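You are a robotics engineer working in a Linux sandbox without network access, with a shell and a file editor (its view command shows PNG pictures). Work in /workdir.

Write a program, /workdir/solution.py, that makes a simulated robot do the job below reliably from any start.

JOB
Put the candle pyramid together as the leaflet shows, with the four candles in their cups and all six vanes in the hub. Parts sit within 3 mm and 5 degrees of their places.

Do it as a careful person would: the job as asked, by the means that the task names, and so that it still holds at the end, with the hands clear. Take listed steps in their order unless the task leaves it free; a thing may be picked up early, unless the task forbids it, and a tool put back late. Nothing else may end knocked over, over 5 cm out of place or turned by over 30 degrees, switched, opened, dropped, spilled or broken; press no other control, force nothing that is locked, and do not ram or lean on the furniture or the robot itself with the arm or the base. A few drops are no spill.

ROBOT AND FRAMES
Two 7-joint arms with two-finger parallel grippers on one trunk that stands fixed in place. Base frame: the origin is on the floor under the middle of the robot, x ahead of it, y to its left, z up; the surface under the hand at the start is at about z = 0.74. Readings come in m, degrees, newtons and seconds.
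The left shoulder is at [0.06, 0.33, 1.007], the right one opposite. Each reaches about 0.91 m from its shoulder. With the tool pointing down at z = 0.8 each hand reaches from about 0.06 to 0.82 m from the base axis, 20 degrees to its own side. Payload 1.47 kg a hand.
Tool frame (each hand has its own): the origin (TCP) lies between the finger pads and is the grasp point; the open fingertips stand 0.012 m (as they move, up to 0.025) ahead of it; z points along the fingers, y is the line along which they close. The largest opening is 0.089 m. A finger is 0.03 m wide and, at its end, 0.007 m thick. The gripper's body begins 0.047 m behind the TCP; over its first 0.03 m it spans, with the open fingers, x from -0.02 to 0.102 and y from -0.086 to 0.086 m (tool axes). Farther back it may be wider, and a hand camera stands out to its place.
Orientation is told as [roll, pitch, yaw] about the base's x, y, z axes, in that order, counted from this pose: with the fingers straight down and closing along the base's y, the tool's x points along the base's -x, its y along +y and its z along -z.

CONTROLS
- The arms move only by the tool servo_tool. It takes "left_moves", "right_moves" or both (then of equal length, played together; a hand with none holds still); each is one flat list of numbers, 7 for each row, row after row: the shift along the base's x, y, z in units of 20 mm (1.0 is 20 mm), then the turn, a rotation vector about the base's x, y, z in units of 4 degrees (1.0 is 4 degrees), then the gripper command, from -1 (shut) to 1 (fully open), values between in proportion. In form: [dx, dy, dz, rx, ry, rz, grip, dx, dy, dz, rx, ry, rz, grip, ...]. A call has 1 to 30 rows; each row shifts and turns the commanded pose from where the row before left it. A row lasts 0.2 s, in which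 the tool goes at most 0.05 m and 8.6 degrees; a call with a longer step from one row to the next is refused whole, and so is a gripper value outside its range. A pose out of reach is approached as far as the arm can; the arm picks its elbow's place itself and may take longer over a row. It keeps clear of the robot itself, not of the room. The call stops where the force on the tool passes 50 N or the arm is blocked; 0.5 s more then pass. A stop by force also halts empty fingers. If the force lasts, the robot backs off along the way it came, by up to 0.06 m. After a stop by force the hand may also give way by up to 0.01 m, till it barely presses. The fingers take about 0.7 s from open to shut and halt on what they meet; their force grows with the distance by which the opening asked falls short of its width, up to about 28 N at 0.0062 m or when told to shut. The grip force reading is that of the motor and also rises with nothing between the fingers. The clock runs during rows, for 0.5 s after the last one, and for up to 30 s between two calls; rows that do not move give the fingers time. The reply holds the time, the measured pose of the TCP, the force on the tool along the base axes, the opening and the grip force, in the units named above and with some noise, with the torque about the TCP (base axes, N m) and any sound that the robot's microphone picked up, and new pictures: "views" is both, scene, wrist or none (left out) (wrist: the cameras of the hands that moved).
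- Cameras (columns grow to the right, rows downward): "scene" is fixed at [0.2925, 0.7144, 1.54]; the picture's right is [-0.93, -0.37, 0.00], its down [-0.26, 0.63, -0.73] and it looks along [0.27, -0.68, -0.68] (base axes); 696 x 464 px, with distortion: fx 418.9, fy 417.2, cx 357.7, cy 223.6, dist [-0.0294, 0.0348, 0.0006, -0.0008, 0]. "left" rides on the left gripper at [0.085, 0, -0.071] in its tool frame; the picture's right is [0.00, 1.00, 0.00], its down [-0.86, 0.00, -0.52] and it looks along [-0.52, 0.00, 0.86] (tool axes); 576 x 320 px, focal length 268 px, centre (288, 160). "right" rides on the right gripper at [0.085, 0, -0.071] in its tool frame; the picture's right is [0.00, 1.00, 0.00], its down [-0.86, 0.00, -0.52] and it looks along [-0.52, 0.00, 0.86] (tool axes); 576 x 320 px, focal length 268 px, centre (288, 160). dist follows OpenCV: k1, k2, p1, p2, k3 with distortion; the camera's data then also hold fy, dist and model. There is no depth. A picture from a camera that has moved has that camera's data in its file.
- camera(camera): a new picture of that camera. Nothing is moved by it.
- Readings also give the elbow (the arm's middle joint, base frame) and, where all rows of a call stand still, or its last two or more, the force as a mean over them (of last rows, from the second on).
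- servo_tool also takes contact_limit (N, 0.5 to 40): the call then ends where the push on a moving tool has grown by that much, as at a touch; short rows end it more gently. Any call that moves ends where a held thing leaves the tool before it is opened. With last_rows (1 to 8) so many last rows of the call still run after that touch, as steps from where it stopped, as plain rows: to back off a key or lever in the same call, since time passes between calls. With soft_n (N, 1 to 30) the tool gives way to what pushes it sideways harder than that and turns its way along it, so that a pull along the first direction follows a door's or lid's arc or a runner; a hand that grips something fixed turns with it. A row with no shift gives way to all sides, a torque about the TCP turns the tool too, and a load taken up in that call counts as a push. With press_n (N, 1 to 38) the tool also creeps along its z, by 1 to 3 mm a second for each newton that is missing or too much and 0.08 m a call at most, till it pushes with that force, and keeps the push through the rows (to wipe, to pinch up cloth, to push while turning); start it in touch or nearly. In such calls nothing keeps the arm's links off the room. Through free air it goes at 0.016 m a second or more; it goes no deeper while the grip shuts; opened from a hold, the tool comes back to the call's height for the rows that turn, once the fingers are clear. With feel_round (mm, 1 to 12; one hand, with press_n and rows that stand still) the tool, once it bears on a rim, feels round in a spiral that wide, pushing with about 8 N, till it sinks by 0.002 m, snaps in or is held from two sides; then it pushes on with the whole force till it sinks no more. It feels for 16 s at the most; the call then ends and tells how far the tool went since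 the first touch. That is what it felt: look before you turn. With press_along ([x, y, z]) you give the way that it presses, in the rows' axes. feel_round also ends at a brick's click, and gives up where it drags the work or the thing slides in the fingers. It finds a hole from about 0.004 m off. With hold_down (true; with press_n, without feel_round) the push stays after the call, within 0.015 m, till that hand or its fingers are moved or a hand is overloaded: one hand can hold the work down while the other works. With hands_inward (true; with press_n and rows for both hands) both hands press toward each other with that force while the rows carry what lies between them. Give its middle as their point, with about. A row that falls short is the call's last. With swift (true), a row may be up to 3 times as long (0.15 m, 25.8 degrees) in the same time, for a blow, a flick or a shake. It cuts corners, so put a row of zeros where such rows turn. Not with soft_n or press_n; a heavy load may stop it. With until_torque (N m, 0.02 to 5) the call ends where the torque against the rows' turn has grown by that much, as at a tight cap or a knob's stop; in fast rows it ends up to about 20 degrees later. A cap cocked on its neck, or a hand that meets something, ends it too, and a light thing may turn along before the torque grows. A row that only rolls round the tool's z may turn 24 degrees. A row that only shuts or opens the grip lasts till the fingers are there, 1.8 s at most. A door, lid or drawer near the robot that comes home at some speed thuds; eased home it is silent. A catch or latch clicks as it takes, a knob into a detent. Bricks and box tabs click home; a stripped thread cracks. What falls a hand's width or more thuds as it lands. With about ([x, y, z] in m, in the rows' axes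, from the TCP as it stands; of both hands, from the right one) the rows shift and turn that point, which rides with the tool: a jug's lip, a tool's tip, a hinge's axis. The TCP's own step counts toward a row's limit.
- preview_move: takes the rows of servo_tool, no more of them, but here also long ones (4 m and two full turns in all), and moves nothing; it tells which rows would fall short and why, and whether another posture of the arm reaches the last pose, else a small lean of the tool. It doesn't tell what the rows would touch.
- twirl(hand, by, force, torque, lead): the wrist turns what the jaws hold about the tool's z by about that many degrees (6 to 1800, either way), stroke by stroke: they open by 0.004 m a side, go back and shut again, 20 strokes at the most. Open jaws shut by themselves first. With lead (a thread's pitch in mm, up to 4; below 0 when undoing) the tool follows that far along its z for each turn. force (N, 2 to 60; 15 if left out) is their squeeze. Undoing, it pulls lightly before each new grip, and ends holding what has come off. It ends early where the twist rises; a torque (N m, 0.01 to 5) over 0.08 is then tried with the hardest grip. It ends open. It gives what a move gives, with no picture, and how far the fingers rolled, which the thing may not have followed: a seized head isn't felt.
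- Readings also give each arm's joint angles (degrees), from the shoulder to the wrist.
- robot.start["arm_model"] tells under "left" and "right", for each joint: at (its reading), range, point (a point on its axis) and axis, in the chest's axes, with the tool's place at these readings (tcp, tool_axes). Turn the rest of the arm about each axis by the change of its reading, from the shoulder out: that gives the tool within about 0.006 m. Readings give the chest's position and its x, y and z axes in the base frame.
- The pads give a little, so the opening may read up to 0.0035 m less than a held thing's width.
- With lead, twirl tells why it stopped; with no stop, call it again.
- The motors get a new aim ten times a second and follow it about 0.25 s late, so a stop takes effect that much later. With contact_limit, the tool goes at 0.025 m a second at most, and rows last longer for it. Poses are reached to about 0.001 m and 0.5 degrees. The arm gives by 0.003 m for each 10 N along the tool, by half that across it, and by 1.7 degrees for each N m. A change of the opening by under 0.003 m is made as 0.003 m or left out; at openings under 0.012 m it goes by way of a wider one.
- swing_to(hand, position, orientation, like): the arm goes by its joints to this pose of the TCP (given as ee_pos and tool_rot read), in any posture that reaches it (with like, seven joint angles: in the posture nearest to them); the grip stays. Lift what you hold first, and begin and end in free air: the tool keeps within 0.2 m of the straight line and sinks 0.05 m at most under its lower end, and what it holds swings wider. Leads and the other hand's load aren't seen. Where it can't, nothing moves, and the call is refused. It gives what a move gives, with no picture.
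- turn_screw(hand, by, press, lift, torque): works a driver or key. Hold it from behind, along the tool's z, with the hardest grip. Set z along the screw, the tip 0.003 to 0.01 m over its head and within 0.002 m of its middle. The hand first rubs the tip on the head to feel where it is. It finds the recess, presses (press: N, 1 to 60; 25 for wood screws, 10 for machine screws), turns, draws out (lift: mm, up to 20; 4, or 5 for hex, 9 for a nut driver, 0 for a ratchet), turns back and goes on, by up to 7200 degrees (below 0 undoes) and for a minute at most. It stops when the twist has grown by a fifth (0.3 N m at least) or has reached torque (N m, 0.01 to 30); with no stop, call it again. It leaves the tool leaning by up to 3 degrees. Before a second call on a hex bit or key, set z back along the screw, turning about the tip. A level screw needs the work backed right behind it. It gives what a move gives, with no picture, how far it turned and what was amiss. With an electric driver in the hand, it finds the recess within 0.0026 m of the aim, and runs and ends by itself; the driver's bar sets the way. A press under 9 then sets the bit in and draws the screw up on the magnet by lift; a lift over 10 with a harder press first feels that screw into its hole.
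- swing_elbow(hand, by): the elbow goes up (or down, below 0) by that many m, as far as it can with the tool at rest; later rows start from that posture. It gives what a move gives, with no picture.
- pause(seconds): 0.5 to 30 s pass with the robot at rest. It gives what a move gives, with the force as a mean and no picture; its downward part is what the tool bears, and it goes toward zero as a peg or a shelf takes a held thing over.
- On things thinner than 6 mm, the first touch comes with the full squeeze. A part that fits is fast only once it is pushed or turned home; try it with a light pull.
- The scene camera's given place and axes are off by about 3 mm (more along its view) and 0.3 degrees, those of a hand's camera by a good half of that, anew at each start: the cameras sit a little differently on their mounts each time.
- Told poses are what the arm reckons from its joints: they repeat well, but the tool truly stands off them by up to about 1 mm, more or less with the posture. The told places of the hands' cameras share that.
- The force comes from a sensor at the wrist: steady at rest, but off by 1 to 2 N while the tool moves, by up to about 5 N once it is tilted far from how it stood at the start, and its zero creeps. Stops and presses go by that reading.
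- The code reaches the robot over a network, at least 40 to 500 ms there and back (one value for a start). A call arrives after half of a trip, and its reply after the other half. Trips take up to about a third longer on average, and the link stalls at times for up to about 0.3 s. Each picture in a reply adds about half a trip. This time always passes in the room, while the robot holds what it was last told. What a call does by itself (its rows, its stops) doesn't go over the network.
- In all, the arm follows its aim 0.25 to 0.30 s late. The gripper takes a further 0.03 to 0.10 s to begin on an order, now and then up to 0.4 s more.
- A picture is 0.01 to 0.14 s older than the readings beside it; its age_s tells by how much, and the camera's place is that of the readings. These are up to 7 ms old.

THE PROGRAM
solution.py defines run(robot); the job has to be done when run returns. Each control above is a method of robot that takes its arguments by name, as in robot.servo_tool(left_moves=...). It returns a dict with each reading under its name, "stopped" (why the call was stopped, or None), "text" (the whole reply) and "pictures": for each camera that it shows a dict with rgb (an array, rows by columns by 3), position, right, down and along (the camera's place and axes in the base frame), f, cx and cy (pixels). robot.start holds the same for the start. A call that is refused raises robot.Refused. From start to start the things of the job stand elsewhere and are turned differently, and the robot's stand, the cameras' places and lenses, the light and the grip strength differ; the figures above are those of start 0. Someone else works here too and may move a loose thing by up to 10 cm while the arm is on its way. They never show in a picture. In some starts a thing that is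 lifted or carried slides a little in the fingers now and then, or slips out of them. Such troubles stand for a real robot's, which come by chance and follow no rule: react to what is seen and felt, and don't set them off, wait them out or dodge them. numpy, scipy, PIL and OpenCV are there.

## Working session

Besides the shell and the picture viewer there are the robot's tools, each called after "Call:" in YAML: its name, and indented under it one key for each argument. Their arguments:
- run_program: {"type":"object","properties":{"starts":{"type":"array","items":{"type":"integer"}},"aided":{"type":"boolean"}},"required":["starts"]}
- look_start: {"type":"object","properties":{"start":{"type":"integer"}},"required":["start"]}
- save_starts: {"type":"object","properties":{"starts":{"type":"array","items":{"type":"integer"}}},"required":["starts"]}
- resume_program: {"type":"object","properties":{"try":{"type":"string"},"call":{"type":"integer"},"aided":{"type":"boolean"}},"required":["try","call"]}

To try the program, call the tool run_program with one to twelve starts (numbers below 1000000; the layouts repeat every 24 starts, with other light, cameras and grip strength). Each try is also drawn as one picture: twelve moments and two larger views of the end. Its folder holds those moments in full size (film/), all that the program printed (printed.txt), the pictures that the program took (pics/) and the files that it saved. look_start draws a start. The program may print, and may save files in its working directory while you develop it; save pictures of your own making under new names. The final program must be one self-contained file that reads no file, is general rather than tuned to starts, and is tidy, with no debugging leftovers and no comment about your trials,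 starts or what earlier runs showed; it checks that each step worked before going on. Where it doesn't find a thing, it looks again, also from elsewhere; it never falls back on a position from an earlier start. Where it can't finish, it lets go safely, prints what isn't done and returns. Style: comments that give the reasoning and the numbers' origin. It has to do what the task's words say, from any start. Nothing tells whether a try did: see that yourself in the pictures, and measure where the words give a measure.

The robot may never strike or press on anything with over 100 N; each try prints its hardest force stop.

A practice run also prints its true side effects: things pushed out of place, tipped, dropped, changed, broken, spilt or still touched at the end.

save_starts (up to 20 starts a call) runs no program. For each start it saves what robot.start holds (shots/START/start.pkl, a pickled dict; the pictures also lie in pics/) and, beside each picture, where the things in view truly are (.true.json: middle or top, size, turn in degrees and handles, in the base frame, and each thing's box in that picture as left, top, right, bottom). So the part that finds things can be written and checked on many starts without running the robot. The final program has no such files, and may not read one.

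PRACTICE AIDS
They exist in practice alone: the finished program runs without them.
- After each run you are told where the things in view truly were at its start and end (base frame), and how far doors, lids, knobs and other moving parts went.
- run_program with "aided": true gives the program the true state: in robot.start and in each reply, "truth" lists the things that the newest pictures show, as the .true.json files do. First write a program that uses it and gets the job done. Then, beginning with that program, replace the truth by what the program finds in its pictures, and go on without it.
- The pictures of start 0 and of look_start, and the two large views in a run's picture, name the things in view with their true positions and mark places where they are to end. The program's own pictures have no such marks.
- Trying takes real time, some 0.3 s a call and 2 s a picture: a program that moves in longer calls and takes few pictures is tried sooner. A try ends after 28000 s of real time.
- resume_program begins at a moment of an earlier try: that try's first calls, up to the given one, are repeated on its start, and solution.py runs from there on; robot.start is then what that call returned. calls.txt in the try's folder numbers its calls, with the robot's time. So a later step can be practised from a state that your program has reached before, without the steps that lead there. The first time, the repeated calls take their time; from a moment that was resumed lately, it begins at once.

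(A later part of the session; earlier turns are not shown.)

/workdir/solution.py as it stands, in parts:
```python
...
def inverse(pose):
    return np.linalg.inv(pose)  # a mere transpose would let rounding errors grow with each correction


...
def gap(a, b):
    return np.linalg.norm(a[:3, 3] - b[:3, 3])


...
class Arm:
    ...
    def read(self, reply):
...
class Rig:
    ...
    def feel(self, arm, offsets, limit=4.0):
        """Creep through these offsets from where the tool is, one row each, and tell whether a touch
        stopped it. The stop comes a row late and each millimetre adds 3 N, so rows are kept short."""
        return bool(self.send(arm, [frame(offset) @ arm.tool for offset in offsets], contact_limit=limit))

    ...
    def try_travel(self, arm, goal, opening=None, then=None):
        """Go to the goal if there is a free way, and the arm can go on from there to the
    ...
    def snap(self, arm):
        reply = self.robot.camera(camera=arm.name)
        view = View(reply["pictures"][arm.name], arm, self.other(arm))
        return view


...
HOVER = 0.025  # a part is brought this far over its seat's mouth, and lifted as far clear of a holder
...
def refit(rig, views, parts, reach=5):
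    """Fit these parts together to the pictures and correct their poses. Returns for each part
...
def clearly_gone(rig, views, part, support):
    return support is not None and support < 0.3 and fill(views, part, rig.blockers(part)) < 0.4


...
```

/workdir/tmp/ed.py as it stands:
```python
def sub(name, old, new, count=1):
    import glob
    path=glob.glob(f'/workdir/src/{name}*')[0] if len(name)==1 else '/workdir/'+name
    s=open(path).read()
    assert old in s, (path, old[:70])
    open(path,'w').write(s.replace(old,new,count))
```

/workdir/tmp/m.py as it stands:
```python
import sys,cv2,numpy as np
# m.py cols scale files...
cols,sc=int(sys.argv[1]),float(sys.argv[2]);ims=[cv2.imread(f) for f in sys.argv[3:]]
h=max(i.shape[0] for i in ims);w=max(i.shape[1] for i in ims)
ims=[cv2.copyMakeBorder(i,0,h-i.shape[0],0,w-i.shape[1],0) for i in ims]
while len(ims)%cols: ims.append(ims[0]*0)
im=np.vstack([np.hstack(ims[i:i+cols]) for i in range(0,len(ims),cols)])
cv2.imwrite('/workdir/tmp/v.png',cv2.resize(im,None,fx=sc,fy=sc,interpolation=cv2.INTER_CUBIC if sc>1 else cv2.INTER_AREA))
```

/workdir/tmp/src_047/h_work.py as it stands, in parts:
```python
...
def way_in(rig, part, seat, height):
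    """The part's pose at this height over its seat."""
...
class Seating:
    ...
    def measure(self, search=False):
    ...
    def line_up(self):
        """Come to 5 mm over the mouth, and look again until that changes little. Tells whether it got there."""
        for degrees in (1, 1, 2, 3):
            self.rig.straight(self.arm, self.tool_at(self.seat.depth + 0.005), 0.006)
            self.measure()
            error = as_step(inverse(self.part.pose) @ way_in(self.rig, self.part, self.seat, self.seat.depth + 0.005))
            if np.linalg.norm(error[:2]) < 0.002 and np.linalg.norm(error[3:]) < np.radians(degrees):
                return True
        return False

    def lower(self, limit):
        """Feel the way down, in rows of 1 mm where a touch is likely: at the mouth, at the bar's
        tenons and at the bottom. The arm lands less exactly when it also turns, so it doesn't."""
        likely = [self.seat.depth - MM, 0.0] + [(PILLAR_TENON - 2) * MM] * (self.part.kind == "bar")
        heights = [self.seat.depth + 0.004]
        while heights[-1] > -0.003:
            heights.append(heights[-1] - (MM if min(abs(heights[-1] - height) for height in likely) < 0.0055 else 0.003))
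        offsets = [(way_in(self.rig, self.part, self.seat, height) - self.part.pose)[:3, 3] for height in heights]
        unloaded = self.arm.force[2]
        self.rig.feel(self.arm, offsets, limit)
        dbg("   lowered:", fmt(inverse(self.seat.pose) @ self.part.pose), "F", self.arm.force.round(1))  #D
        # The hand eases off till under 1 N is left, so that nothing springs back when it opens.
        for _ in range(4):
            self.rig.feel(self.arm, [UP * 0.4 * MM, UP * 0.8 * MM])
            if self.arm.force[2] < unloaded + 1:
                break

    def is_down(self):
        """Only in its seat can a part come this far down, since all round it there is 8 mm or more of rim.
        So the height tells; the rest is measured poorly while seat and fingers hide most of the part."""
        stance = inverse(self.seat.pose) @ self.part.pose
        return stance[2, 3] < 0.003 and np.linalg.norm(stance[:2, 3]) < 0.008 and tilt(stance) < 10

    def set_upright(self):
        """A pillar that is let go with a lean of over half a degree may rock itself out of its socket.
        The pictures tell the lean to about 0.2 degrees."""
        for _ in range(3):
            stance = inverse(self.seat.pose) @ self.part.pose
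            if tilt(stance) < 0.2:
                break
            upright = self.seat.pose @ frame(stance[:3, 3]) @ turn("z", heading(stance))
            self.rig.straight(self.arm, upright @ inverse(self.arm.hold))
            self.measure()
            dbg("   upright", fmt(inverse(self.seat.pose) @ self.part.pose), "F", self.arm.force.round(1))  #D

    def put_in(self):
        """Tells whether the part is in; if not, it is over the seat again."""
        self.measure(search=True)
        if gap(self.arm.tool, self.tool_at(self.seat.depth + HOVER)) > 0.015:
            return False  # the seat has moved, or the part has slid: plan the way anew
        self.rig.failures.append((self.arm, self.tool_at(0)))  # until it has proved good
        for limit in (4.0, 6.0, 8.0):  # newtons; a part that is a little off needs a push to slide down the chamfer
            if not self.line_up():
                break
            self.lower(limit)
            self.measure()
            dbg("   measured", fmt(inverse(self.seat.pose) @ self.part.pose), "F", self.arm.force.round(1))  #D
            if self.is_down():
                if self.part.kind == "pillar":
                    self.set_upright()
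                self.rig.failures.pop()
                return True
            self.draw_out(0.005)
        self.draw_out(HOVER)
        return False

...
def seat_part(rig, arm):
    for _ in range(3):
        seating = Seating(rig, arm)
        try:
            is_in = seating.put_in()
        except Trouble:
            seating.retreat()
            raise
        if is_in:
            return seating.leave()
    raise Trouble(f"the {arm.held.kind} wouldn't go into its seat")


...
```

View /workdir/tmp/v2.png

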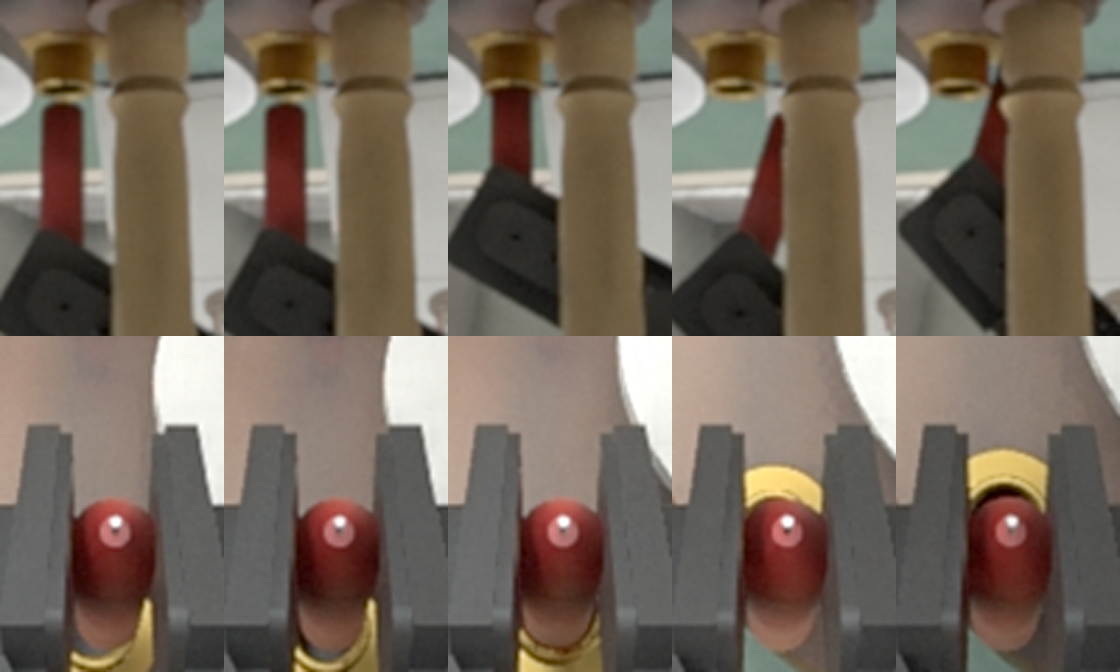

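```bash
cd /workdir && grep -n "PILLAR_TENON" src/b_parts.py | head -1; python3 - <<'EOF'
import glob,numpy as np,collections
Z=collections.defaultdict(list);worst=collections.defaultdict(list)
for f in sorted(glob.glob('runs/0[2-4]*/log.txt')):
    if int(f[5:8])<22: continue
    first=False
    for l in open(f):
        if l.startswith('take'): kind=l.split()[1]
        if 'lowered:' in l: low=eval(l[l.index('['):l.index(']')+1]);first=True
        if first and ' sup ' in l: r=l.split();sf=(float(r[2]),float(r[r.index('fill')+1]));first=False
        if 'measured' in l:
            m=eval(l[l.index('['):l.index(']')+1]);Z[kind,m[2]<5].append(low[2])
            if m[2]<5: worst[kind].append(sf)
for k in sorted(Z): print(k,len(Z[k]),np.percentile(Z[k],[0,50,100]).round(1), sorted(worst[k[0]])[:2] if k[1] else '')
EOF
```

```text
12:PILLAR_LENGTH, PILLAR_TENON = 159, 16
('bar', False) 4 [71.7 72.4 73.1] 
('bar', True) 40 [-1.8 -1.2 -0.2] [(0.77, 0.96), (0.77, 0.98)]
('candle', False) 3 [10.7 10.7 11.2] 
('candle', True) 166 [-1.4 -0.1  1.4] [(0.47, 0.93), (0.48, 0.92)]
('hub', True) 39 [-1.4 -0.1  0.6] [(0.76, 0.67), (0.76, 0.78)]
('pillar', True) 80 [-1.5 -0.8  0.6] [(0.47, 0.97), (0.52, 0.78)]
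('tree', False) 9 [153.9 160.1 164.8] 
('tree', True) 42 [-0.5  0.4  3.1] [(0.65, 0.72), (0.65, 0.87)]
('turntable', True) 40 [-0.6 -0.1  0.7] [(0.65, 0.81), (0.65, 0.89)]
('vane', True) 238 [-0.8  0.1  1.8] [(0.57, 0.54), (0.58, 0.9)]
```

```bash
cd /workdir && python3 - <<'EOF'
import sys,re;sys.path.insert(0,'tmp')
from ed import sub
s=open('src/h_work.py').read()
old=s[s.index('    def is_down(self):'):s.index('    def set_upright(self):')]
sub('h',old,'''    def is_in(self):
        """The touch tells, since a part that misses its seat stops on the rim, 10 mm or more too high. Seat and
        fingers hide most of it by now, so the pictures count only if they clearly show that it isn't there."""
        if gap(self.part.pose, self.seat.pose) > 0.005:
            return False
        views = [self.rig.snap(eye) for eye in self.eyes]
        support = refit(self.rig, views, [self.part] + self.marks, reach=8)
        dbg("   measured", fmt(inverse(self.seat.pose) @ self.part.pose), "F", self.arm.force.round(1))  #D
        return not clearly_gone(self.rig, views, self.part, support[self.part])

''')
sub('h','''            self.measure()
            dbg("   measured", fmt(inverse(self.seat.pose) @ self.part.pose), "F", self.arm.force.round(1))  #D
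            if self.is_down():
''','''            if self.is_in():
''')
sub('h','''            is_in = seating.put_in()''','''            went_in = seating.put_in()''')
sub('h','''        if is_in:
''','''        if went_in:
''')
EOF
python3 - <<'EOF'
import glob,numpy as np
# how far the hand eases off after the touch, and the gap that is then left
G=[]
for f in sorted(glob.glob('/workdir/runs/0[2-4]*/log.txt')):
    if int(f.split('/')[-2][:3])<22: continue
    low=None
    for l in open(f):
        if l.startswith('take'): kind=l.split()[1]
        if 'lowered:' in l: low=eval(l[l.index('['):l.index(']')+1]);n=0
        elif low and 'rows' in l: n+=1
        elif low and l.startswith('    fit'):
            if low[2]<5: G.append((round(float(np.linalg.norm([low[0],low[1],low[2]+0.8*n])),1),kind,n,low[:3]))
            low=None
print(sorted(G)[-6:])
EOF
awk 'length>130' solution.py | cut -c1-150
```

```text
[(13.3, 'bar', 18, [0.6, -0.9, -1.1]), (13.4, 'tree', 17, [-0.5, 0.3, -0.2]), (13.4, 'vane', 17, [-0.1, 0.3, -0.2]), (14.4, 'vane', 18, [1.1, 0.1, 0.0]), (15.2, 'turntable', 19, [0.4, -0.6, 0.0]), (19.2, 'tree', 23, [-0.9, 0.8, 0.8])]
        if rig.try_travel(arm, way_in(rig, part, seat, seat.depth + HOVER) @ inverse(arm.hold), then=seat.pose @ inverse(arm.hold)):
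```

```bash
cd /workdir && python3 - <<'EOF'
import sys,re;sys.path.insert(0,'tmp')
from ed import sub
s=open('src/h_work.py').read()
old=s[s.index('    def is_in(self):'):s.index('        views = [self.rig.snap(eye) for eye in self.eyes]\n        support = refit(self.rig, views, [self.part] + self.marks, reach=8)\n')]
sub('h','''                break

'''+old,'''                break
        return came_down

    def looks_in(self):
        """Seat and fingers hide most of the part by now, so the pictures overrule
        the touch only if they clearly show that it isn't there."""
''')
sub('h','''tenons and at the bottom. The arm lands less exactly when it also turns, so it doesn't."""
''','''tenons and at the bottom. The arm lands less exactly when it also turns, so it doesn't.
        Tells whether the part came right down; one that misses stops on the rim, 10 mm or more too high."""
''')
sub('h','''        self.rig.feel(self.arm, offsets, limit)
''','''        self.rig.feel(self.arm, offsets, limit)
        came_down = gap(self.part.pose, self.seat.pose) < 0.005
''')
sub('h','''            self.lower(limit)
            if self.is_in():
''','''            if self.lower(limit) and self.looks_in():
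''')
sub('h','''        if rig.try_travel(arm, way_in(rig, part, seat, seat.depth + HOVER) @ inverse(arm.hold), then=seat.pose @ inverse(arm.hold)):
''','''        hovering = way_in(rig, part, seat, seat.depth + HOVER)
        if rig.try_travel(arm, hovering @ inverse(arm.hold), then=seat.pose @ inverse(arm.hold)):
''')
EOF
python3 build.py --final && cp solution.py tmp/final_048.py && rm -rf tmp/src_048 && cp -r src tmp/src_048; grep -n "dbg\|#D\|checkpoint\|truth\|open(\|is_down\|is_in\b" solution.py; python3 -c "import solution"; sed -n '/def lower(self/,/def draw_out/p' solution.py
```

```text
    def lower(self, limit):
        """Feel the way down, in rows of 1 mm where a touch is likely: at the mouth, at the bar's
        tenons and at the bottom. The arm lands less exactly when it also turns, so it doesn't.
        Tells whether the part came right down; one that misses stops on the rim, 10 mm or more too high."""
        likely = [self.seat.depth - MM, 0.0] + [(PILLAR_TENON - 2) * MM] * (self.part.kind == "bar")
        heights = [self.seat.depth + 0.004]
        while heights[-1] > -0.003:
            heights.append(heights[-1] - (MM if min(abs(heights[-1] - height) for height in likely) < 0.0055 else 0.003))
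        offsets = [(way_in(self.rig, self.part, self.seat, height) - self.part.pose)[:3, 3] for height in heights]
        unloaded = self.arm.force[2]
        self.rig.feel(self.arm, offsets, limit)
        came_down = gap(self.part.pose, self.seat.pose) < 0.005
        # The hand eases off till under 1 N is left, so that nothing springs back when it opens.
        for _ in range(4):
            self.rig.feel(self.arm, [UP * 0.4 * MM, UP * 0.8 * MM])
            if self.arm.force[2] < unloaded + 1:
                break
        return came_down

    def looks_in(self):
        """Seat and fingers hide most of the part by now, so the pictures overrule
        the touch only if they clearly show that it isn't there."""
        views = [self.rig.snap(eye) for eye in self.eyes]
        support = refit(self.rig, views, [self.part] + self.marks, reach=8)
        return not clearly_gone(self.rig, views, self.part, support[self.part])

    def set_upright(self):
        """A pillar that is let go with a lean of over half a degree may rock itself out of its socket.
        The pictures tell the lean to about 0.2 degrees."""
        for _ in range(3):
            stance = inverse(self.seat.pose) @ self.part.pose
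            if tilt(stance) < 0.2:
                break
            upright = self.seat.pose @ frame(stance[:3, 3]) @ turn("z", heading(stance))
            self.rig.straight(self.arm, upright @ inverse(self.arm.hold))
            self.measure()

    def put_in(self):
        """Tells whether the part is in; if not, it is over the seat again."""
        self.measure(search=True)
        if gap(self.arm.tool, self.tool_at(self.seat.depth + HOVER)) > 0.015:
            return False  # the seat has moved, or the part has slid: plan the way anew
        self.rig.failures.append((self.arm, self.tool_at(0)))  # until it has proved good
        for limit in (4.0, 6.0, 8.0):  # newtons; a part that is a little off needs a push to slide down the chamfer
            if not self.line_up():
                break
            if self.lower(limit) and self.looks_in():
                if self.part.kind == "pillar":
                    self.set_upright()
                self.rig.failures.pop()
                return True
            self.draw_out(0.005)
        self.draw_out(HOVER)
        return False

    def draw_out(self, over_mouth):
```

Call:
run_program:
  starts: [7000,7001,7002,7003,7004,7005,7006,7007,7017,7020]

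```text
start 7000: the program ran to its end; ended at 1343 s after 704 calls; force stops 0; side effects: none; picture: runs/048_start7000/film.png
truly, at the start (base frame, m): pyramid base middle [0.563, -0.102, 0.764], turned -92.0 degrees; turntable middle [0.847, -0.277, 0.838], turned -62.0 degrees; wooden fir tree middle [0.348, -0.44, 0.777], turned 43.0 degrees; pillar middle [0.727, -0.42, 0.825], turned -108.0 degrees; pillar middle [0.712, -0.468, 0.825], turned -108.0 degrees; bridge bar middle [0.418, 0.106, 0.747], turned 30.0 degrees; candle middle [0.557, -0.361, 0.781], turned -106.0 degrees; candle middle [0.601, -0.373, 0.781], turned -106.0 degrees; candle middle [0.544, -0.405, 0.781], turned -106.0 degrees; candle middle [0.589, -0.418, 0.781], turned -106.0 degrees; vane hub middle [0.592, 0.134, 0.765], turned -179.0 degrees; vane middle [0.723, 0.325, 0.763], turned 0.0 degrees; vane middle [0.723, 0.273, 0.763], turned 0.0 degrees; vane middle [0.817, 0.415, 0.753], turned 12.0 degrees; vane middle [0.469, 0.378, 0.753], turned -173.0 degrees; vane middle [0.723, 0.117, 0.763], turned 0.0 degrees
truly, at the end (base frame, m): pyramid base middle [0.563, -0.102, 0.764], turned -92.0 degrees; turntable middle [0.563, -0.102, 0.872], turned -86.0 degrees; wooden fir tree middle [0.564, -0.103, 0.855], turned -40.0 degrees; pillar middle [0.566, -0.025, 0.844], turned -137.0 degrees; pillar middle [0.561, -0.18, 0.844], turned -76.0 degrees; bridge bar middle [0.563, -0.102, 0.914], turned 88.0 degrees; candle middle [0.496, -0.151, 0.799], turned -24.0 degrees; candle middle [0.627, -0.156, 0.799], turned 164.0 degrees; candle middle [0.631, -0.053, 0.799], turned 109.0 degrees; candle middle [0.5, -0.049, 0.799], turned 41.0 degrees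; vane hub middle [0.563, -0.103, 0.966], turned -121.0 degrees; vane middle [0.484, -0.101, 0.965], turned 179.0 degrees; vane middle [0.642, -0.105, 0.966], turned -1.0 degrees; vane middle [0.521, -0.17, 0.965], turned -121.0 degrees; vane middle [0.604, -0.035, 0.966], turned 59.0 degrees; vane middle [0.601, -0.172, 0.965], turned -61.0 degrees
Setback: the vane has rolled over where it was laid down.
The candle pyramid is put together.

start 7001: the program ran to its end; ended at 1750 s after 984 calls; force stops 0; side effects: none; picture: runs/048_start7001/film.png
truly, at the start (base frame, m): pyramid base middle [0.654, -0.006, 0.764], turned -90.0 degrees; turntable middle [0.718, -0.192, 0.854], turned -91.0 degrees; wooden fir tree middle [0.389, -0.105, 0.777], turned 160.0 degrees; pillar middle [0.806, -0.308, 0.825], turned -102.0 degrees; pillar middle [0.795, -0.356, 0.825], turned -102.0 degrees; bridge bar middle [0.368, 0.16, 0.747], turned -145.0 degrees; candle middle [0.55, -0.297, 0.781], turned -86.0 degrees; candle middle [0.596, -0.294, 0.781], turned -86.0 degrees; candle middle [0.554, -0.343, 0.781], turned -86.0 degrees; candle middle [0.599, -0.34, 0.781], turned -86.0 degrees; vane hub middle [0.634, 0.199, 0.765], turned -93.0 degrees; vane middle [0.747, 0.531, 0.753], turned 94.0 degrees; vane middle [0.773, 0.373, 0.763], turned 0.0 degrees; vane middle [0.444, 0.339, 0.753], turned 78.0 degrees; vane middle [0.773, 0.269, 0.763], turned 0.0 degrees; vane middle [0.773, 0.217, 0.763], turned 0.0 degrees
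truly, at the end (base frame, m): pyramid base middle [0.654, -0.006, 0.764], turned -90.0 degrees; turntable middle [0.654, -0.006, 0.872], turned -75.0 degrees; wooden fir tree middle [0.654, -0.006, 0.855], turned 83.0 degrees; pillar middle [0.654, 0.072, 0.844], turned -74.0 degrees; pillar middle [0.655, -0.084, 0.844], turned -74.0 degrees; bridge bar middle [0.654, -0.006, 0.914], turned 90.0 degrees; candle middle [0.72, 0.046, 0.799], turned -99.0 degrees; candle middle [0.589, 0.045, 0.799], turned 2.0 degrees; candle middle [0.72, -0.057, 0.799], turned -71.0 degrees; candle middle [0.589, -0.057, 0.799], turned 54.0 degrees; vane hub middle [0.653, -0.006, 0.966], turned 151.0 degrees; vane middle [0.652, 0.073, 0.966], turned 91.0 degrees; vane middle [0.655, -0.085, 0.965], turned -89.0 degrees; vane middle [0.586, -0.047, 0.965], turned -149.0 degrees; vane middle [0.584, 0.032, 0.965], turned 151.0 degrees; vane middle [0.722, -0.044, 0.966], turned -29.0 degrees
Setback: the bar has slipped out of the left hand.
Setback: the hub has slipped out of the left hand.
Setback: the vane has rolled over where it was laid down.
Setback: the vane has slipped out of the left hand.
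The candle pyramid is put together.

start 7002: the program ran to its end; ended at 1455 s after 859 calls; force stops 0; side effects: none; picture: runs/048_start7002/film.png
truly, at the start (base frame, m): pyramid base middle [0.571, -0.006, 0.764], turned -97.0 degrees; turntable middle [0.732, -0.211, 0.854], turned -109.0 degrees; wooden fir tree middle [0.49, -0.199, 0.777], turned -91.0 degrees; pillar middle [0.745, -0.335, 0.825], turned -62.0 degrees; pillar middle [0.769, -0.379, 0.825], turned -62.0 degrees; bridge bar middle [0.316, 0.016, 0.747], turned -86.0 degrees; candle middle [0.441, -0.285, 0.781], turned -68.0 degrees; candle middle [0.484, -0.268, 0.781], turned -68.0 degrees; candle middle [0.458, -0.327, 0.781], turned -68.0 degrees; candle middle [0.501, -0.31, 0.781], turned -68.0 degrees; vane hub middle [0.566, 0.189, 0.765], turned -106.0 degrees; vane middle [0.532, 0.391, 0.753], turned -12.0 degrees; vane middle [0.66, 0.45, 0.757], turned -91.0 degrees; vane middle [0.735, 0.432, 0.753], turned -92.0 degrees; vane middle [0.4, 0.193, 0.753], turned 172.0 degrees; vane middle [0.723, 0.217, 0.763], turned 0.0 degrees
truly, at the end (base frame, m): pyramid base middle [0.571, -0.006, 0.764], turned -97.0 degrees; turntable middle [0.572, -0.006, 0.872], turned 14.0 degrees; wooden fir tree middle [0.573, -0.006, 0.855], turned -51.0 degrees; pillar middle [0.562, -0.083, 0.844], turned 69.0 degrees; pillar middle [0.581, 0.072, 0.844], turned -34.0 degrees; bridge bar middle [0.572, -0.005, 0.914], turned 83.0 degrees; candle middle [0.63, -0.064, 0.799], turned 117.0 degrees; candle middle [0.5, -0.048, 0.799], turned 61.0 degrees; candle middle [0.643, 0.037, 0.799], turned 149.0 degrees; candle middle [0.513, 0.053, 0.799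], turned 88.0 degrees; vane hub middle [0.572, -0.006, 0.966], turned -82.0 degrees; vane middle [0.509, -0.055, 0.965], turned -143.0 degrees; vane middle [0.582, -0.085, 0.965], turned -82.0 degrees; vane middle [0.562, 0.072, 0.966], turned 98.0 degrees; vane middle [0.499, 0.024, 0.966], turned 158.0 degrees; vane middle [0.645, -0.037, 0.965], turned -22.0 degrees
Setback: the vane has rolled over where it was laid down.
The candle pyramid is put together.

start 7003: the program ran to its end; ended at 1107 s after 690 calls; force stops 0; side effects: none; picture: runs/048_start7003/film.png
truly, at the start (base frame, m): pyramid base middle [0.47, -0.042, 0.764], turned 4.0 degrees; turntable middle [0.889, -0.185, 0.838], turned 88.0 degrees; wooden fir tree middle [0.336, -0.255, 0.777], turned -79.0 degrees; pillar middle [0.697, -0.344, 0.825], turned -93.0 degrees; pillar middle [0.694, -0.394, 0.825], turned -93.0 degrees; bridge bar middle [0.486, 0.211, 0.747], turned -87.0 degrees; candle middle [0.52, -0.273, 0.781], turned -110.0 degrees; candle middle [0.563, -0.288, 0.781], turned -110.0 degrees; candle middle [0.504, -0.316, 0.781], turned -110.0 degrees; candle middle [0.547, -0.331, 0.781], turned -110.0 degrees; vane hub middle [0.575, 0.164, 0.765], turned -76.0 degrees; vane middle [0.553, 0.462, 0.753], turned -166.0 degrees; vane middle [0.723, 0.373, 0.763], turned 0.0 degrees; vane middle [0.558, 0.3, 0.753], turned -94.0 degrees; vane middle [0.723, 0.269, 0.763], turned 0.0 degrees; vane middle [0.405, 0.211, 0.753], turned 86.0 degrees
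truly, at the end (base frame, m): pyramid base middle [0.47, -0.042, 0.764], turned 4.0 degrees; turntable middle [0.47, -0.041, 0.872], turned -158.0 degrees; wooden fir tree middle [0.47, -0.04, 0.855], turned 27.0 degrees; pillar middle [0.392, -0.047, 0.844], turned 168.0 degrees; pillar middle [0.548, -0.037, 0.844], turned -26.0 degrees; bridge bar middle [0.471, -0.041, 0.914], turned -177.0 degrees; candle middle [0.517, 0.027, 0.799], turned 73.0 degrees; candle middle [0.415, 0.02, 0.799], turned 7.0 degrees; candle middle [0.424, -0.11, 0.799], turned -88.0 degrees; candle middle [0.526, -0.103, 0.799], turned -139.0 degrees; vane hub middle [0.47, -0.041, 0.966], turned -177.0 degrees; vane middle [0.391, -0.045, 0.966], turned -177.0 degrees; vane middle [0.514, -0.107, 0.966], turned -57.0 degrees; vane middle [0.427, 0.025, 0.965], turned 123.0 degrees
The candle pyramid is put together.

start 7004: the program ran to its end; ended at 1371 s after 800 calls; force stops 0; side effects: none; picture: runs/048_start7004/film.png
truly, at the start (base frame, m): pyramid base middle [0.594, -0.01, 0.764], turned -92.0 degrees; turntable middle [0.699, -0.223, 0.854], turned -90.0 degrees; wooden fir tree middle [0.491, -0.171, 0.777], turned -179.0 degrees; pillar middle [0.772, -0.336, 0.825], turned -103.0 degrees; pillar middle [0.761, -0.385, 0.825], turned -103.0 degrees; bridge bar middle [0.363, -0.026, 0.747], turned 114.0 degrees; candle middle [0.522, -0.302, 0.781], turned -119.0 degrees; candle middle [0.562, -0.325, 0.781], turned -119.0 degrees; candle middle [0.5, -0.343, 0.781], turned -119.0 degrees; candle middle [0.54, -0.365, 0.781], turned -119.0 degrees; vane hub middle [0.58, 0.175, 0.765], turned 173.0 degrees; vane middle [0.723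, 0.425, 0.763], turned 0.0 degrees; vane middle [0.57, 0.372, 0.753], turned -65.0 degrees; vane middle [0.723, 0.321, 0.763], turned 0.0 degrees; vane middle [0.64, 0.54, 0.753], turned 4.0 degrees; vane middle [0.416, 0.302, 0.753], turned 33.0 degrees
truly, at the end (base frame, m): pyramid base middle [0.594, -0.019, 0.764], turned -94.0 degrees; turntable middle [0.593, -0.02, 0.872], turned -69.0 degrees; wooden fir tree middle [0.593, -0.019, 0.855], turned -151.0 degrees; pillar middle [0.588, -0.097, 0.844], turned 12.0 degrees; pillar middle [0.599, 0.059, 0.844], turned 118.0 degrees; bridge bar middle [0.593, -0.02, 0.914], turned -94.0 degrees; candle middle [0.656, -0.075, 0.799], turned 108.0 degrees; candle middle [0.532, 0.036, 0.799], turned -4.0 degrees; candle middle [0.662, 0.027, 0.799], turned 108.0 degrees; candle middle [0.525, -0.066, 0.799], turned 56.0 degrees; vane hub middle [0.593, -0.02, 0.966], turned -64.0 degrees; vane middle [0.637, 0.046, 0.966], turned 56.0 degrees; vane middle [0.557, 0.051, 0.966], turned 116.0 degrees; vane middle [0.628, -0.091, 0.965], turned -64.0 degrees; vane middle [0.514, -0.015, 0.965], turned 176.0 degrees; vane middle [0.549, -0.086, 0.965], turned -124.0 degrees
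Setback: the pillar hasn't stayed in its seat.
The candle pyramid is put together.

start 7005: the program ran to its end; ended at 1631 s after 791 calls; force stops 0; side effects: none; picture: runs/048_start7005/film.png
truly, at the start (base frame, m): pyramid base middle [0.617, -0.155, 0.764], turned -92.0 degrees; turntable middle [0.514, -0.593, 0.848], turned -146.0 degrees; wooden fir tree middle [0.398, -0.229, 0.777], turned -48.0 degrees; pillar middle [0.803, -0.472, 0.825], turned -111.0 degrees; pillar middle [0.785, -0.519, 0.825], turned -111.0 degrees; bridge bar middle [0.507, 0.001, 0.747], turned 7.0 degrees; candle middle [0.505, -0.423, 0.781], turned -96.0 degrees; candle middle [0.551, -0.428, 0.781], turned -96.0 degrees; candle middle [0.5, -0.469, 0.781], turned -96.0 degrees; candle middle [0.546, -0.474, 0.781], turned -96.0 degrees; vane hub middle [0.589, 0.221, 0.765], turned 3.0 degrees; vane middle [0.568, 0.35, 0.753], turned 11.0 degrees; vane middle [0.723, 0.223, 0.763], turned 0.0 degrees; vane middle [0.723, 0.171, 0.763], turned 0.0 degrees; vane middle [0.396, 0.176, 0.753], turned 113.0 degrees; vane middle [0.723, 0.067, 0.763], turned 0.0 degrees
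truly, at the end (base frame, m): pyramid base middle [0.617, -0.155, 0.764], turned -92.0 degrees; turntable middle [0.617, -0.155, 0.872], turned -100.0 degrees; wooden fir tree middle [0.616, -0.155, 0.855], turned 62.0 degrees; pillar middle [0.614, -0.233, 0.844], turned -2.0 degrees; pillar middle [0.621, -0.077, 0.844], turned -152.0 degrees; bridge bar middle [0.617, -0.155, 0.914], turned -92.0 degrees; candle middle [0.55, -0.203, 0.799], turned -41.0 degrees; candle middle [0.554, -0.101, 0.799], turned -1.0 degrees; candle middle [0.685, -0.106, 0.799], turned -174.0 degrees; candle middle [0.681, -0.208, 0.799], turned -128.0 degrees; vane hub middle [0.616, -0.155, 0.966], turned -93.0 degrees; vane middle [0.613, -0.234, 0.966], turned -93.0 degrees; vane middle [0.621, -0.076, 0.966], turned 87.0 degrees; vane middle [0.683, -0.198, 0.966], turned -33.0 degrees; vane middle [0.687, -0.119, 0.966], turned 27.0 degrees; candle block middle [0.526, -0.448, 0.75], turned -96.0 degrees
Setback: the vane has rolled over where it was laid down.
Setback: the vane has rolled over where it was laid down.
The candle pyramid is put together.

start 7006: the program ran to its end; ended at 1364 s after 825 calls; force stops 0; side effects: none; picture: runs/048_start7006/film.png
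truly, at the start (base frame, m): pyramid base middle [0.572, -0.11, 0.764], turned -99.0 degrees; turntable middle [0.846, -0.265, 0.848], turned -71.0 degrees; wooden fir tree middle [0.321, -0.208, 0.777], turned -60.0 degrees; pillar middle [0.75, -0.454, 0.825], turned -99.0 degrees; pillar middle [0.743, -0.503, 0.825], turned -99.0 degrees; bridge bar middle [0.561, 0.261, 0.747], turned 73.0 degrees; candle middle [0.587, -0.405, 0.781], turned -108.0 degrees; candle middle [0.63, -0.419, 0.781], turned -108.0 degrees; candle middle [0.572, -0.449, 0.781], turned -108.0 degrees; candle middle [0.616, -0.463, 0.781], turned -108.0 degrees; vane hub middle [0.566, 0.094, 0.765], turned -94.0 degrees; vane middle [0.713, 0.32, 0.763], turned 2.0 degrees; vane middle [0.399, 0.195, 0.753], turned 174.0 degrees; vane middle [0.716, 0.216, 0.763], turned 2.0 degrees; vane middle [0.693, 0.433, 0.753], turned 84.0 degrees; vane middle [0.719, 0.112, 0.763], turned 2.0 degrees
truly, at the end (base frame, m): pyramid base middle [0.573, -0.11, 0.764], turned -99.0 degrees; turntable middle [0.572, -0.111, 0.872], turned -39.0 degrees; wooden fir tree middle [0.572, -0.112, 0.855], turned 89.0 degrees; pillar middle [0.561, -0.188, 0.844], turned 35.0 degrees; pillar middle [0.584, -0.034, 0.844], turned -69.0 degrees; bridge bar middle [0.573, -0.111, 0.914], turned 81.0 degrees; candle middle [0.5, -0.151, 0.799], turned 46.0 degrees; candle middle [0.645, -0.07, 0.799], turned -32.0 degrees; candle middle [0.629, -0.171, 0.799], turned 133.0 degrees; candle middle [0.516, -0.05, 0.799], turned -27.0 degrees; vane hub middle [0.572, -0.112, 0.966], turned 36.0 degrees; vane middle [0.5, -0.08, 0.966], turned 156.0 degrees; vane middle [0.636, -0.065, 0.966], turned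 36.0 degrees; vane middle [0.581, -0.19, 0.965], turned -84.0 degrees; vane middle [0.564, -0.033, 0.966], turned 96.0 degrees; vane middle [0.645, -0.144, 0.965], turned -24.0 degrees
Setback: the vane has rolled over where it was laid down.
Setback: the vane has rolled over where it was laid down.
The candle pyramid is put together.

start 7007: the program ran to its end; ended at 1038 s after 613 calls; force stops 0; side effects: none; picture: runs/048_start7007/film.png
truly, at the start (base frame, m): pyramid base middle [0.458, -0.047, 0.764], turned -50.0 degrees; turntable middle [0.784, -0.104, 0.854], turned -79.0 degrees; wooden fir tree middle [0.798, -0.233, 0.777], turned -16.0 degrees; pillar middle [0.721, -0.353, 0.825], turned -96.0 degrees; pillar middle [0.716, -0.403, 0.825], turned -96.0 degrees; bridge bar middle [0.394, 0.249, 0.747], turned 61.0 degrees; candle middle [0.491, -0.272, 0.781], turned -58.0 degrees; candle middle [0.53, -0.247, 0.781], turned -58.0 degrees; candle middle [0.516, -0.311, 0.781], turned -58.0 degrees; candle middle [0.555, -0.286, 0.781], turned -58.0 degrees; vane hub middle [0.566, 0.204, 0.765], turned -92.0 degrees; vane middle [0.498, 0.475, 0.753], turned 154.0 degrees; vane middle [0.723, 0.373, 0.763], turned 0.0 degrees; vane middle [0.723, 0.321, 0.763], turned 0.0 degrees; vane middle [0.554, 0.368, 0.753], turned 143.0 degrees; vane middle [0.723, 0.217, 0.763], turned 0.0 degrees
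truly, at the end (base frame, m): pyramid base middle [0.458, -0.047, 0.764], turned -50.0 degrees; turntable middle [0.458, -0.048, 0.872], turned -70.0 degrees; wooden fir tree middle [0.458, -0.048, 0.855], turned 1.0 degrees; pillar middle [0.408, 0.012, 0.844], turned 103.0 degrees; pillar middle [0.509, -0.106, 0.844], turned 41.0 degrees; bridge bar middle [0.459, -0.047, 0.914], turned 130.0 degrees; candle middle [0.375, -0.051, 0.799], turned -26.0 degrees; candle middle [0.442, -0.128, 0.799], turned 166.0 degrees; candle middle [0.475, 0.034, 0.799], turned 132.0 degrees; candle middle [0.541, -0.044, 0.799], turned 0.0 degrees; vane hub middle [0.458, -0.048, 0.966], turned -20.0 degrees; vane middle [0.472, -0.126, 0.965], turned -80.0 degrees; vane middle [0.397, -0.099, 0.965], turned -140.0 degrees; vane middle [0.533, -0.076, 0.965], turned -20.0 degrees
The candle pyramid is put together.

start 7017: the program ran to its end; ended at 1261 s after 797 calls; force stops 0; side effects: none; picture: runs/048_start7017/film.png
truly, at the start (base frame, m): pyramid base middle [0.654, -0.008, 0.764], turned -98.0 degrees; turntable middle [0.715, -0.214, 0.854], turned -92.0 degrees; wooden fir tree middle [0.577, -0.396, 0.777], turned -104.0 degrees; pillar middle [0.86, -0.277, 0.825], turned -80.0 degrees; pillar middle [0.869, -0.326, 0.825], turned -80.0 degrees; bridge bar middle [0.498, 0.318, 0.747], turned -177.0 degrees; candle middle [0.434, -0.189, 0.781], turned -62.0 degrees; candle middle [0.475, -0.168, 0.781], turned -62.0 degrees; candle middle [0.455, -0.23, 0.781], turned -62.0 degrees; candle middle [0.496, -0.209, 0.781], turned -62.0 degrees; vane hub middle [0.517, 0.192, 0.765], turned 123.0 degrees; vane middle [0.773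, 0.425, 0.763], turned 0.0 degrees; vane middle [0.625, 0.498, 0.753], turned 170.0 degrees; vane middle [0.583, 0.381, 0.753], turned -177.0 degrees; vane middle [0.773, 0.269, 0.763], turned 0.0 degrees; vane middle [0.773, 0.217, 0.763], turned 0.0 degrees
truly, at the end (base frame, m): pyramid base middle [0.654, -0.008, 0.764], turned -98.0 degrees; turntable middle [0.654, -0.007, 0.872], turned -74.0 degrees; wooden fir tree middle [0.654, -0.007, 0.855], turned 59.0 degrees; pillar middle [0.664, 0.069, 0.844], turned -67.0 degrees; pillar middle [0.643, -0.085, 0.844], turned -38.0 degrees; bridge bar middle [0.654, -0.008, 0.914], turned -97.0 degrees; candle middle [0.582, -0.05, 0.799], turned -27.0 degrees; candle middle [0.596, 0.051, 0.799], turned -25.0 degrees; candle middle [0.712, -0.067, 0.799], turned -18.0 degrees; candle middle [0.725, 0.034, 0.799], turned -64.0 degrees; vane hub middle [0.655, -0.007, 0.966], turned 97.0 degrees; vane middle [0.645, 0.072, 0.964], turned 97.0 degrees; vane middle [0.593, -0.055, 0.967], turned -143.0 degrees; vane middle [0.718, 0.041, 0.964], turned 37.0 degrees; vane middle [0.728, -0.037, 0.965], turned -23.0 degrees
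Setback: the vane has rolled over where it was laid down.
The candle pyramid is put together.

start 7020: the program ran to its end; ended at 1629 s after 761 calls; force stops 0; side effects: none; picture: runs/048_start7020/film.png
truly, at the start (base frame, m): pyramid base middle [0.544, -0.011, 0.764], turned -93.0 degrees; turntable middle [0.672, -0.221, 0.854], turned -80.0 degrees; wooden fir tree middle [0.571, -0.343, 0.777], turned 92.0 degrees; pillar middle [0.676, -0.36, 0.825], turned -62.0 degrees; pillar middle [0.7, -0.404, 0.825], turned -62.0 degrees; bridge bar middle [0.379, 0.278, 0.747], turned 141.0 degrees; candle middle [0.448, -0.167, 0.781], turned -125.0 degrees; candle middle [0.486, -0.193, 0.781], turned -125.0 degrees; candle middle [0.422, -0.204, 0.781], turned -125.0 degrees; candle middle [0.46, -0.231, 0.781], turned -125.0 degrees; vane hub middle [0.567, 0.176, 0.765], turned -83.0 degrees; vane middle [0.848, 0.527, 0.753], turned 12.0 degrees; vane middle [0.525, 0.497, 0.753], turned 91.0 degrees; vane middle [0.578, 0.366, 0.753], turned 69.0 degrees; vane middle [0.723, 0.269, 0.763], turned 0.0 degrees; vane middle [0.736, -0.085, 0.753], turned -120.0 degrees
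truly, at the end (base frame, m): pyramid base middle [0.544, -0.011, 0.764], turned -93.0 degrees; turntable middle [0.543, -0.011, 0.872], turned -57.0 degrees; wooden fir tree middle [0.543, -0.011, 0.855], turned 97.0 degrees; pillar middle [0.54, -0.089, 0.844], turned 88.0 degrees; pillar middle [0.547, 0.067, 0.844], turned -32.0 degrees; bridge bar middle [0.544, -0.01, 0.914], turned -93.0 degrees; candle middle [0.476, -0.059, 0.799], turned 24.0 degrees; candle middle [0.481, 0.044, 0.799], turned -112.0 degrees; candle middle [0.612, 0.037, 0.799], turned 100.0 degrees; candle middle [0.607, -0.065, 0.799], turned -130.0 degrees; vane hub middle [0.543, -0.011, 0.966], turned 178.0 degrees; vane middle [0.622, -0.014, 0.965], turned -2.0 degrees; vane middle [0.585, 0.056, 0.966], turned 58.0 degrees; vane middle [0.58, -0.081, 0.965], turned -62.0 degrees
Setback: the vane has rolled over where it was laid down.
The candle pyramid is put together.
```

```bash
cd /workdir && cmp solution.py tmp/final_048.py && echo same && wc solution.py && ls -d runs/048_* && f=""; for r in runs/048_*; do f="$f $(ls $r/pics/*.png | sort -V | tail -4 | head -1)"; done; echo $f; python3 tmp/m.py 3 0.75 $f
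```

```text
same
  2500  15654 127513 solution.py
runs/048_start7000
runs/048_start7001
runs/048_start7002
runs/048_start7003
runs/048_start7004
runs/048_start7005
runs/048_start7006
runs/048_start7007
runs/048_start7017
runs/048_start7020
runs/048_start7000/pics/743_right.png runs/048_start7001/pics/1022_right.png runs/048_start7002/pics/897_right.png runs/048_start7003/pics/731_right.png runs/048_start7004/pics/835_right.png runs/048_start7005/pics/831_right.png runs/048_start7006/pics/864_right.png runs/048_start7007/pics/653_right.png runs/048_start7017/pics/828_right.png runs/048_start7020/pics/798_right.png
```

View /workdir/tmp/v.png

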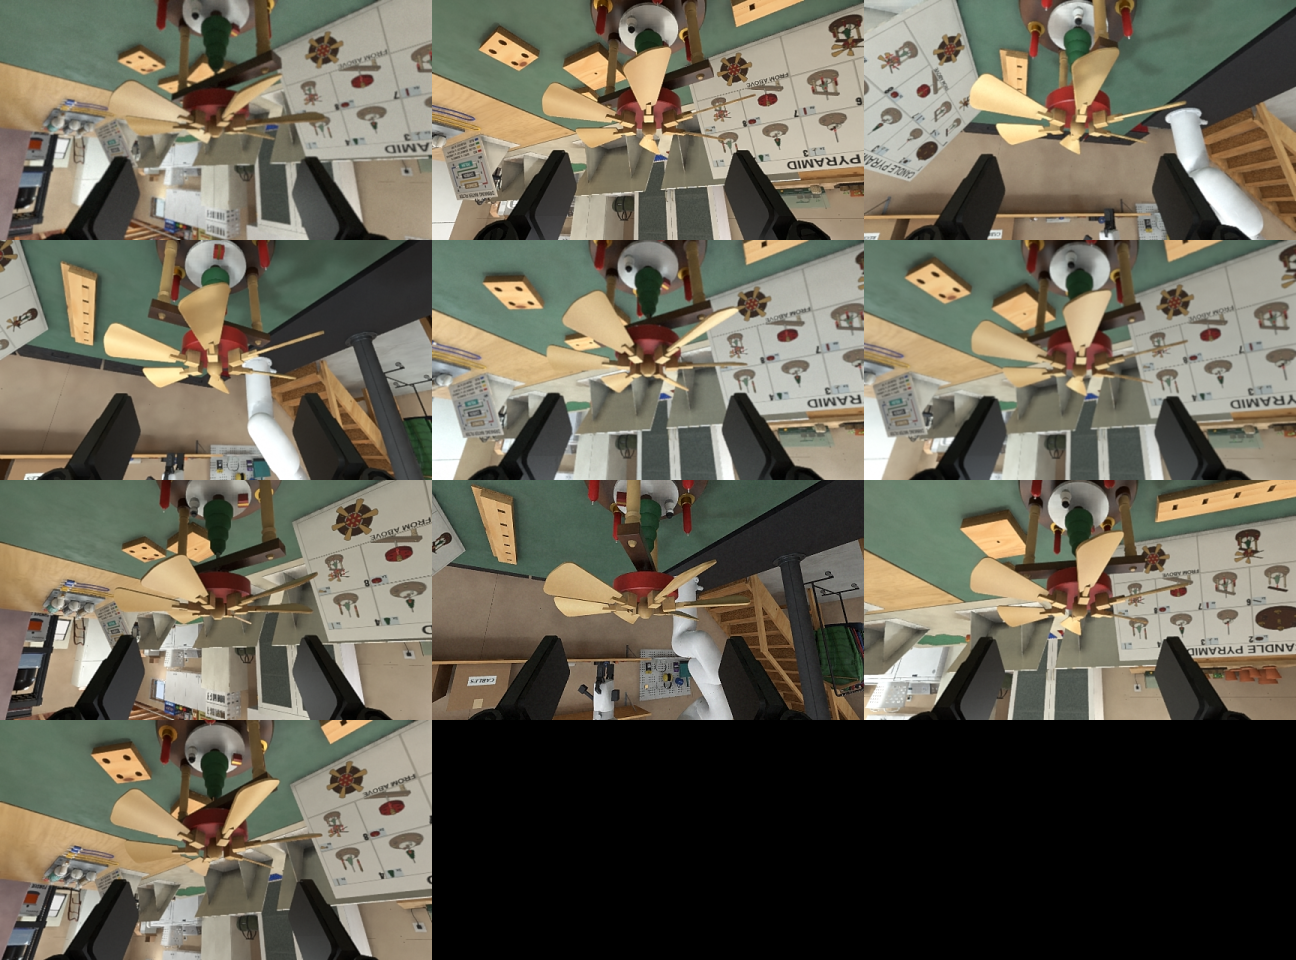

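```bash
cd /workdir && ls runs/048_start7000 runs/048_start7000/film; ls runs/048_start7000/pics/*.png | sort -V | tail -12; python3 tmp/m.py 4 0.55 $(ls runs/048_start7000/pics/*.png | sort -V | tail -12); cat tmp/m.py
```

```text
runs/048_start7000:
calls.txt
film
film.png
pics
printed.txt
solution.py

runs/048_start7000/film:
00_0s.png
01_42s.png
02_94s.png
03_156s.png
04_230s.png
05_328s.png
06_455s.png
07_635s.png
08_828s.png
09_1022s.png
10_1199s.png
11_1343s.png
runs/048_start7000/pics/723_right.png
runs/048_start7000/pics/724_left.png
runs/048_start7000/pics/726_right.png
runs/048_start7000/pics/727_left.png
runs/048_start7000/pics/730_right.png
runs/048_start7000/pics/731_left.png
runs/048_start7000/pics/734_right.png
runs/048_start7000/pics/735_left.png
runs/048_start7000/pics/743_right.png
runs/048_start7000/pics/750_right.png
runs/048_start7000/pics/757_left.png
runs/048_start7000/pics/760_left.png
import sys,cv2,numpy as np
# m.py cols scale files...
cols,sc=int(sys.argv[1]),float(sys.argv[2]);ims=[cv2.imread(f) for f in sys.argv[3:]]
h=max(i.shape[0] for i in ims);w=max(i.shape[1] for i in ims)
ims=[cv2.copyMakeBorder(i,0,h-i.shape[0],0,w-i.shape[1],0) for i in ims]
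while len(ims)%cols: ims.append(ims[0]*0)
im=np.vstack([np.hstack(ims[i:i+cols]) for i in range(0,len(ims),cols)])
cv2.imwrite('/workdir/tmp/v.png',cv2.resize(im,None,fx=sc,fy=sc,interpolation=cv2.INTER_CUBIC if sc>1 else cv2.INTER_AREA))
```

View /workdir/tmp/v.png

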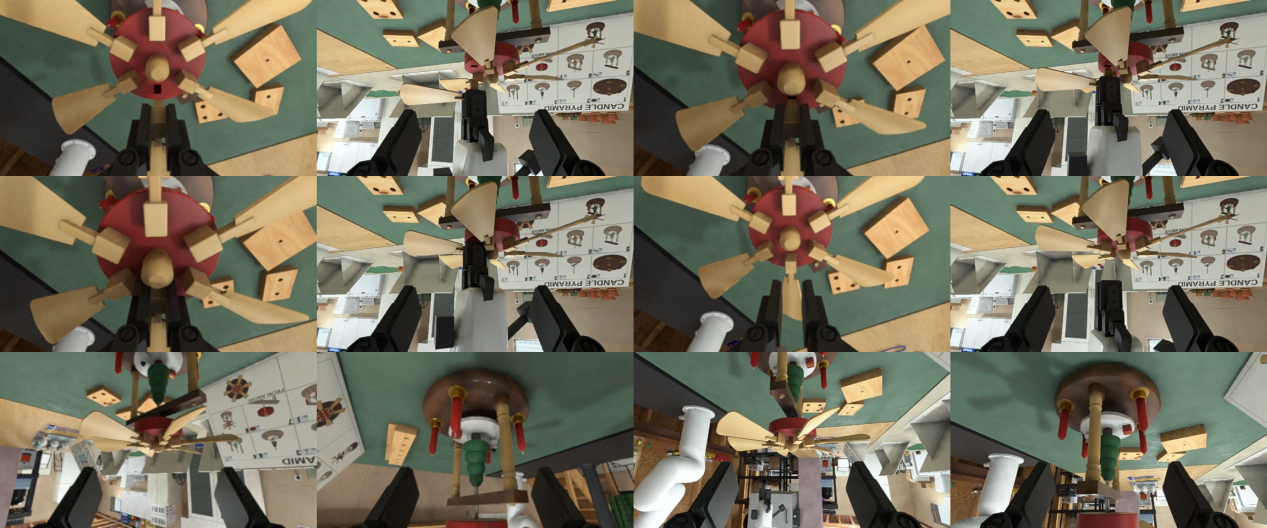

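```bash
cd /workdir && f=""; for r in runs/048_*; do f="$f $(ls $r/pics/*.png | sort -V | tail -6 | head -1)"; done; echo $f; python3 tmp/m.py 3 0.75 $f; cp tmp/v.png tmp/v_top.png; f=""; for r in runs/048_*; do f="$f $(ls $r/film/*.png | sort -V | tail -1)"; done; python3 -c "
import cv2,sys
print(cv2.imread('$(echo $f | cut -d' ' -f1)').shape)"; python3 tmp/m.py 3 0.7 $f; cp tmp/v.png tmp/v_end.png
```

```text
runs/048_start7000/pics/734_right.png runs/048_start7001/pics/1013_right.png runs/048_start7002/pics/886_left.png runs/048_start7003/pics/725_right.png runs/048_start7004/pics/825_right.png runs/048_start7005/pics/819_right.png runs/048_start7006/pics/855_right.png runs/048_start7007/pics/647_right.png runs/048_start7017/pics/821_left.png runs/048_start7020/pics/791_right.png
(400, 640, 3)
```

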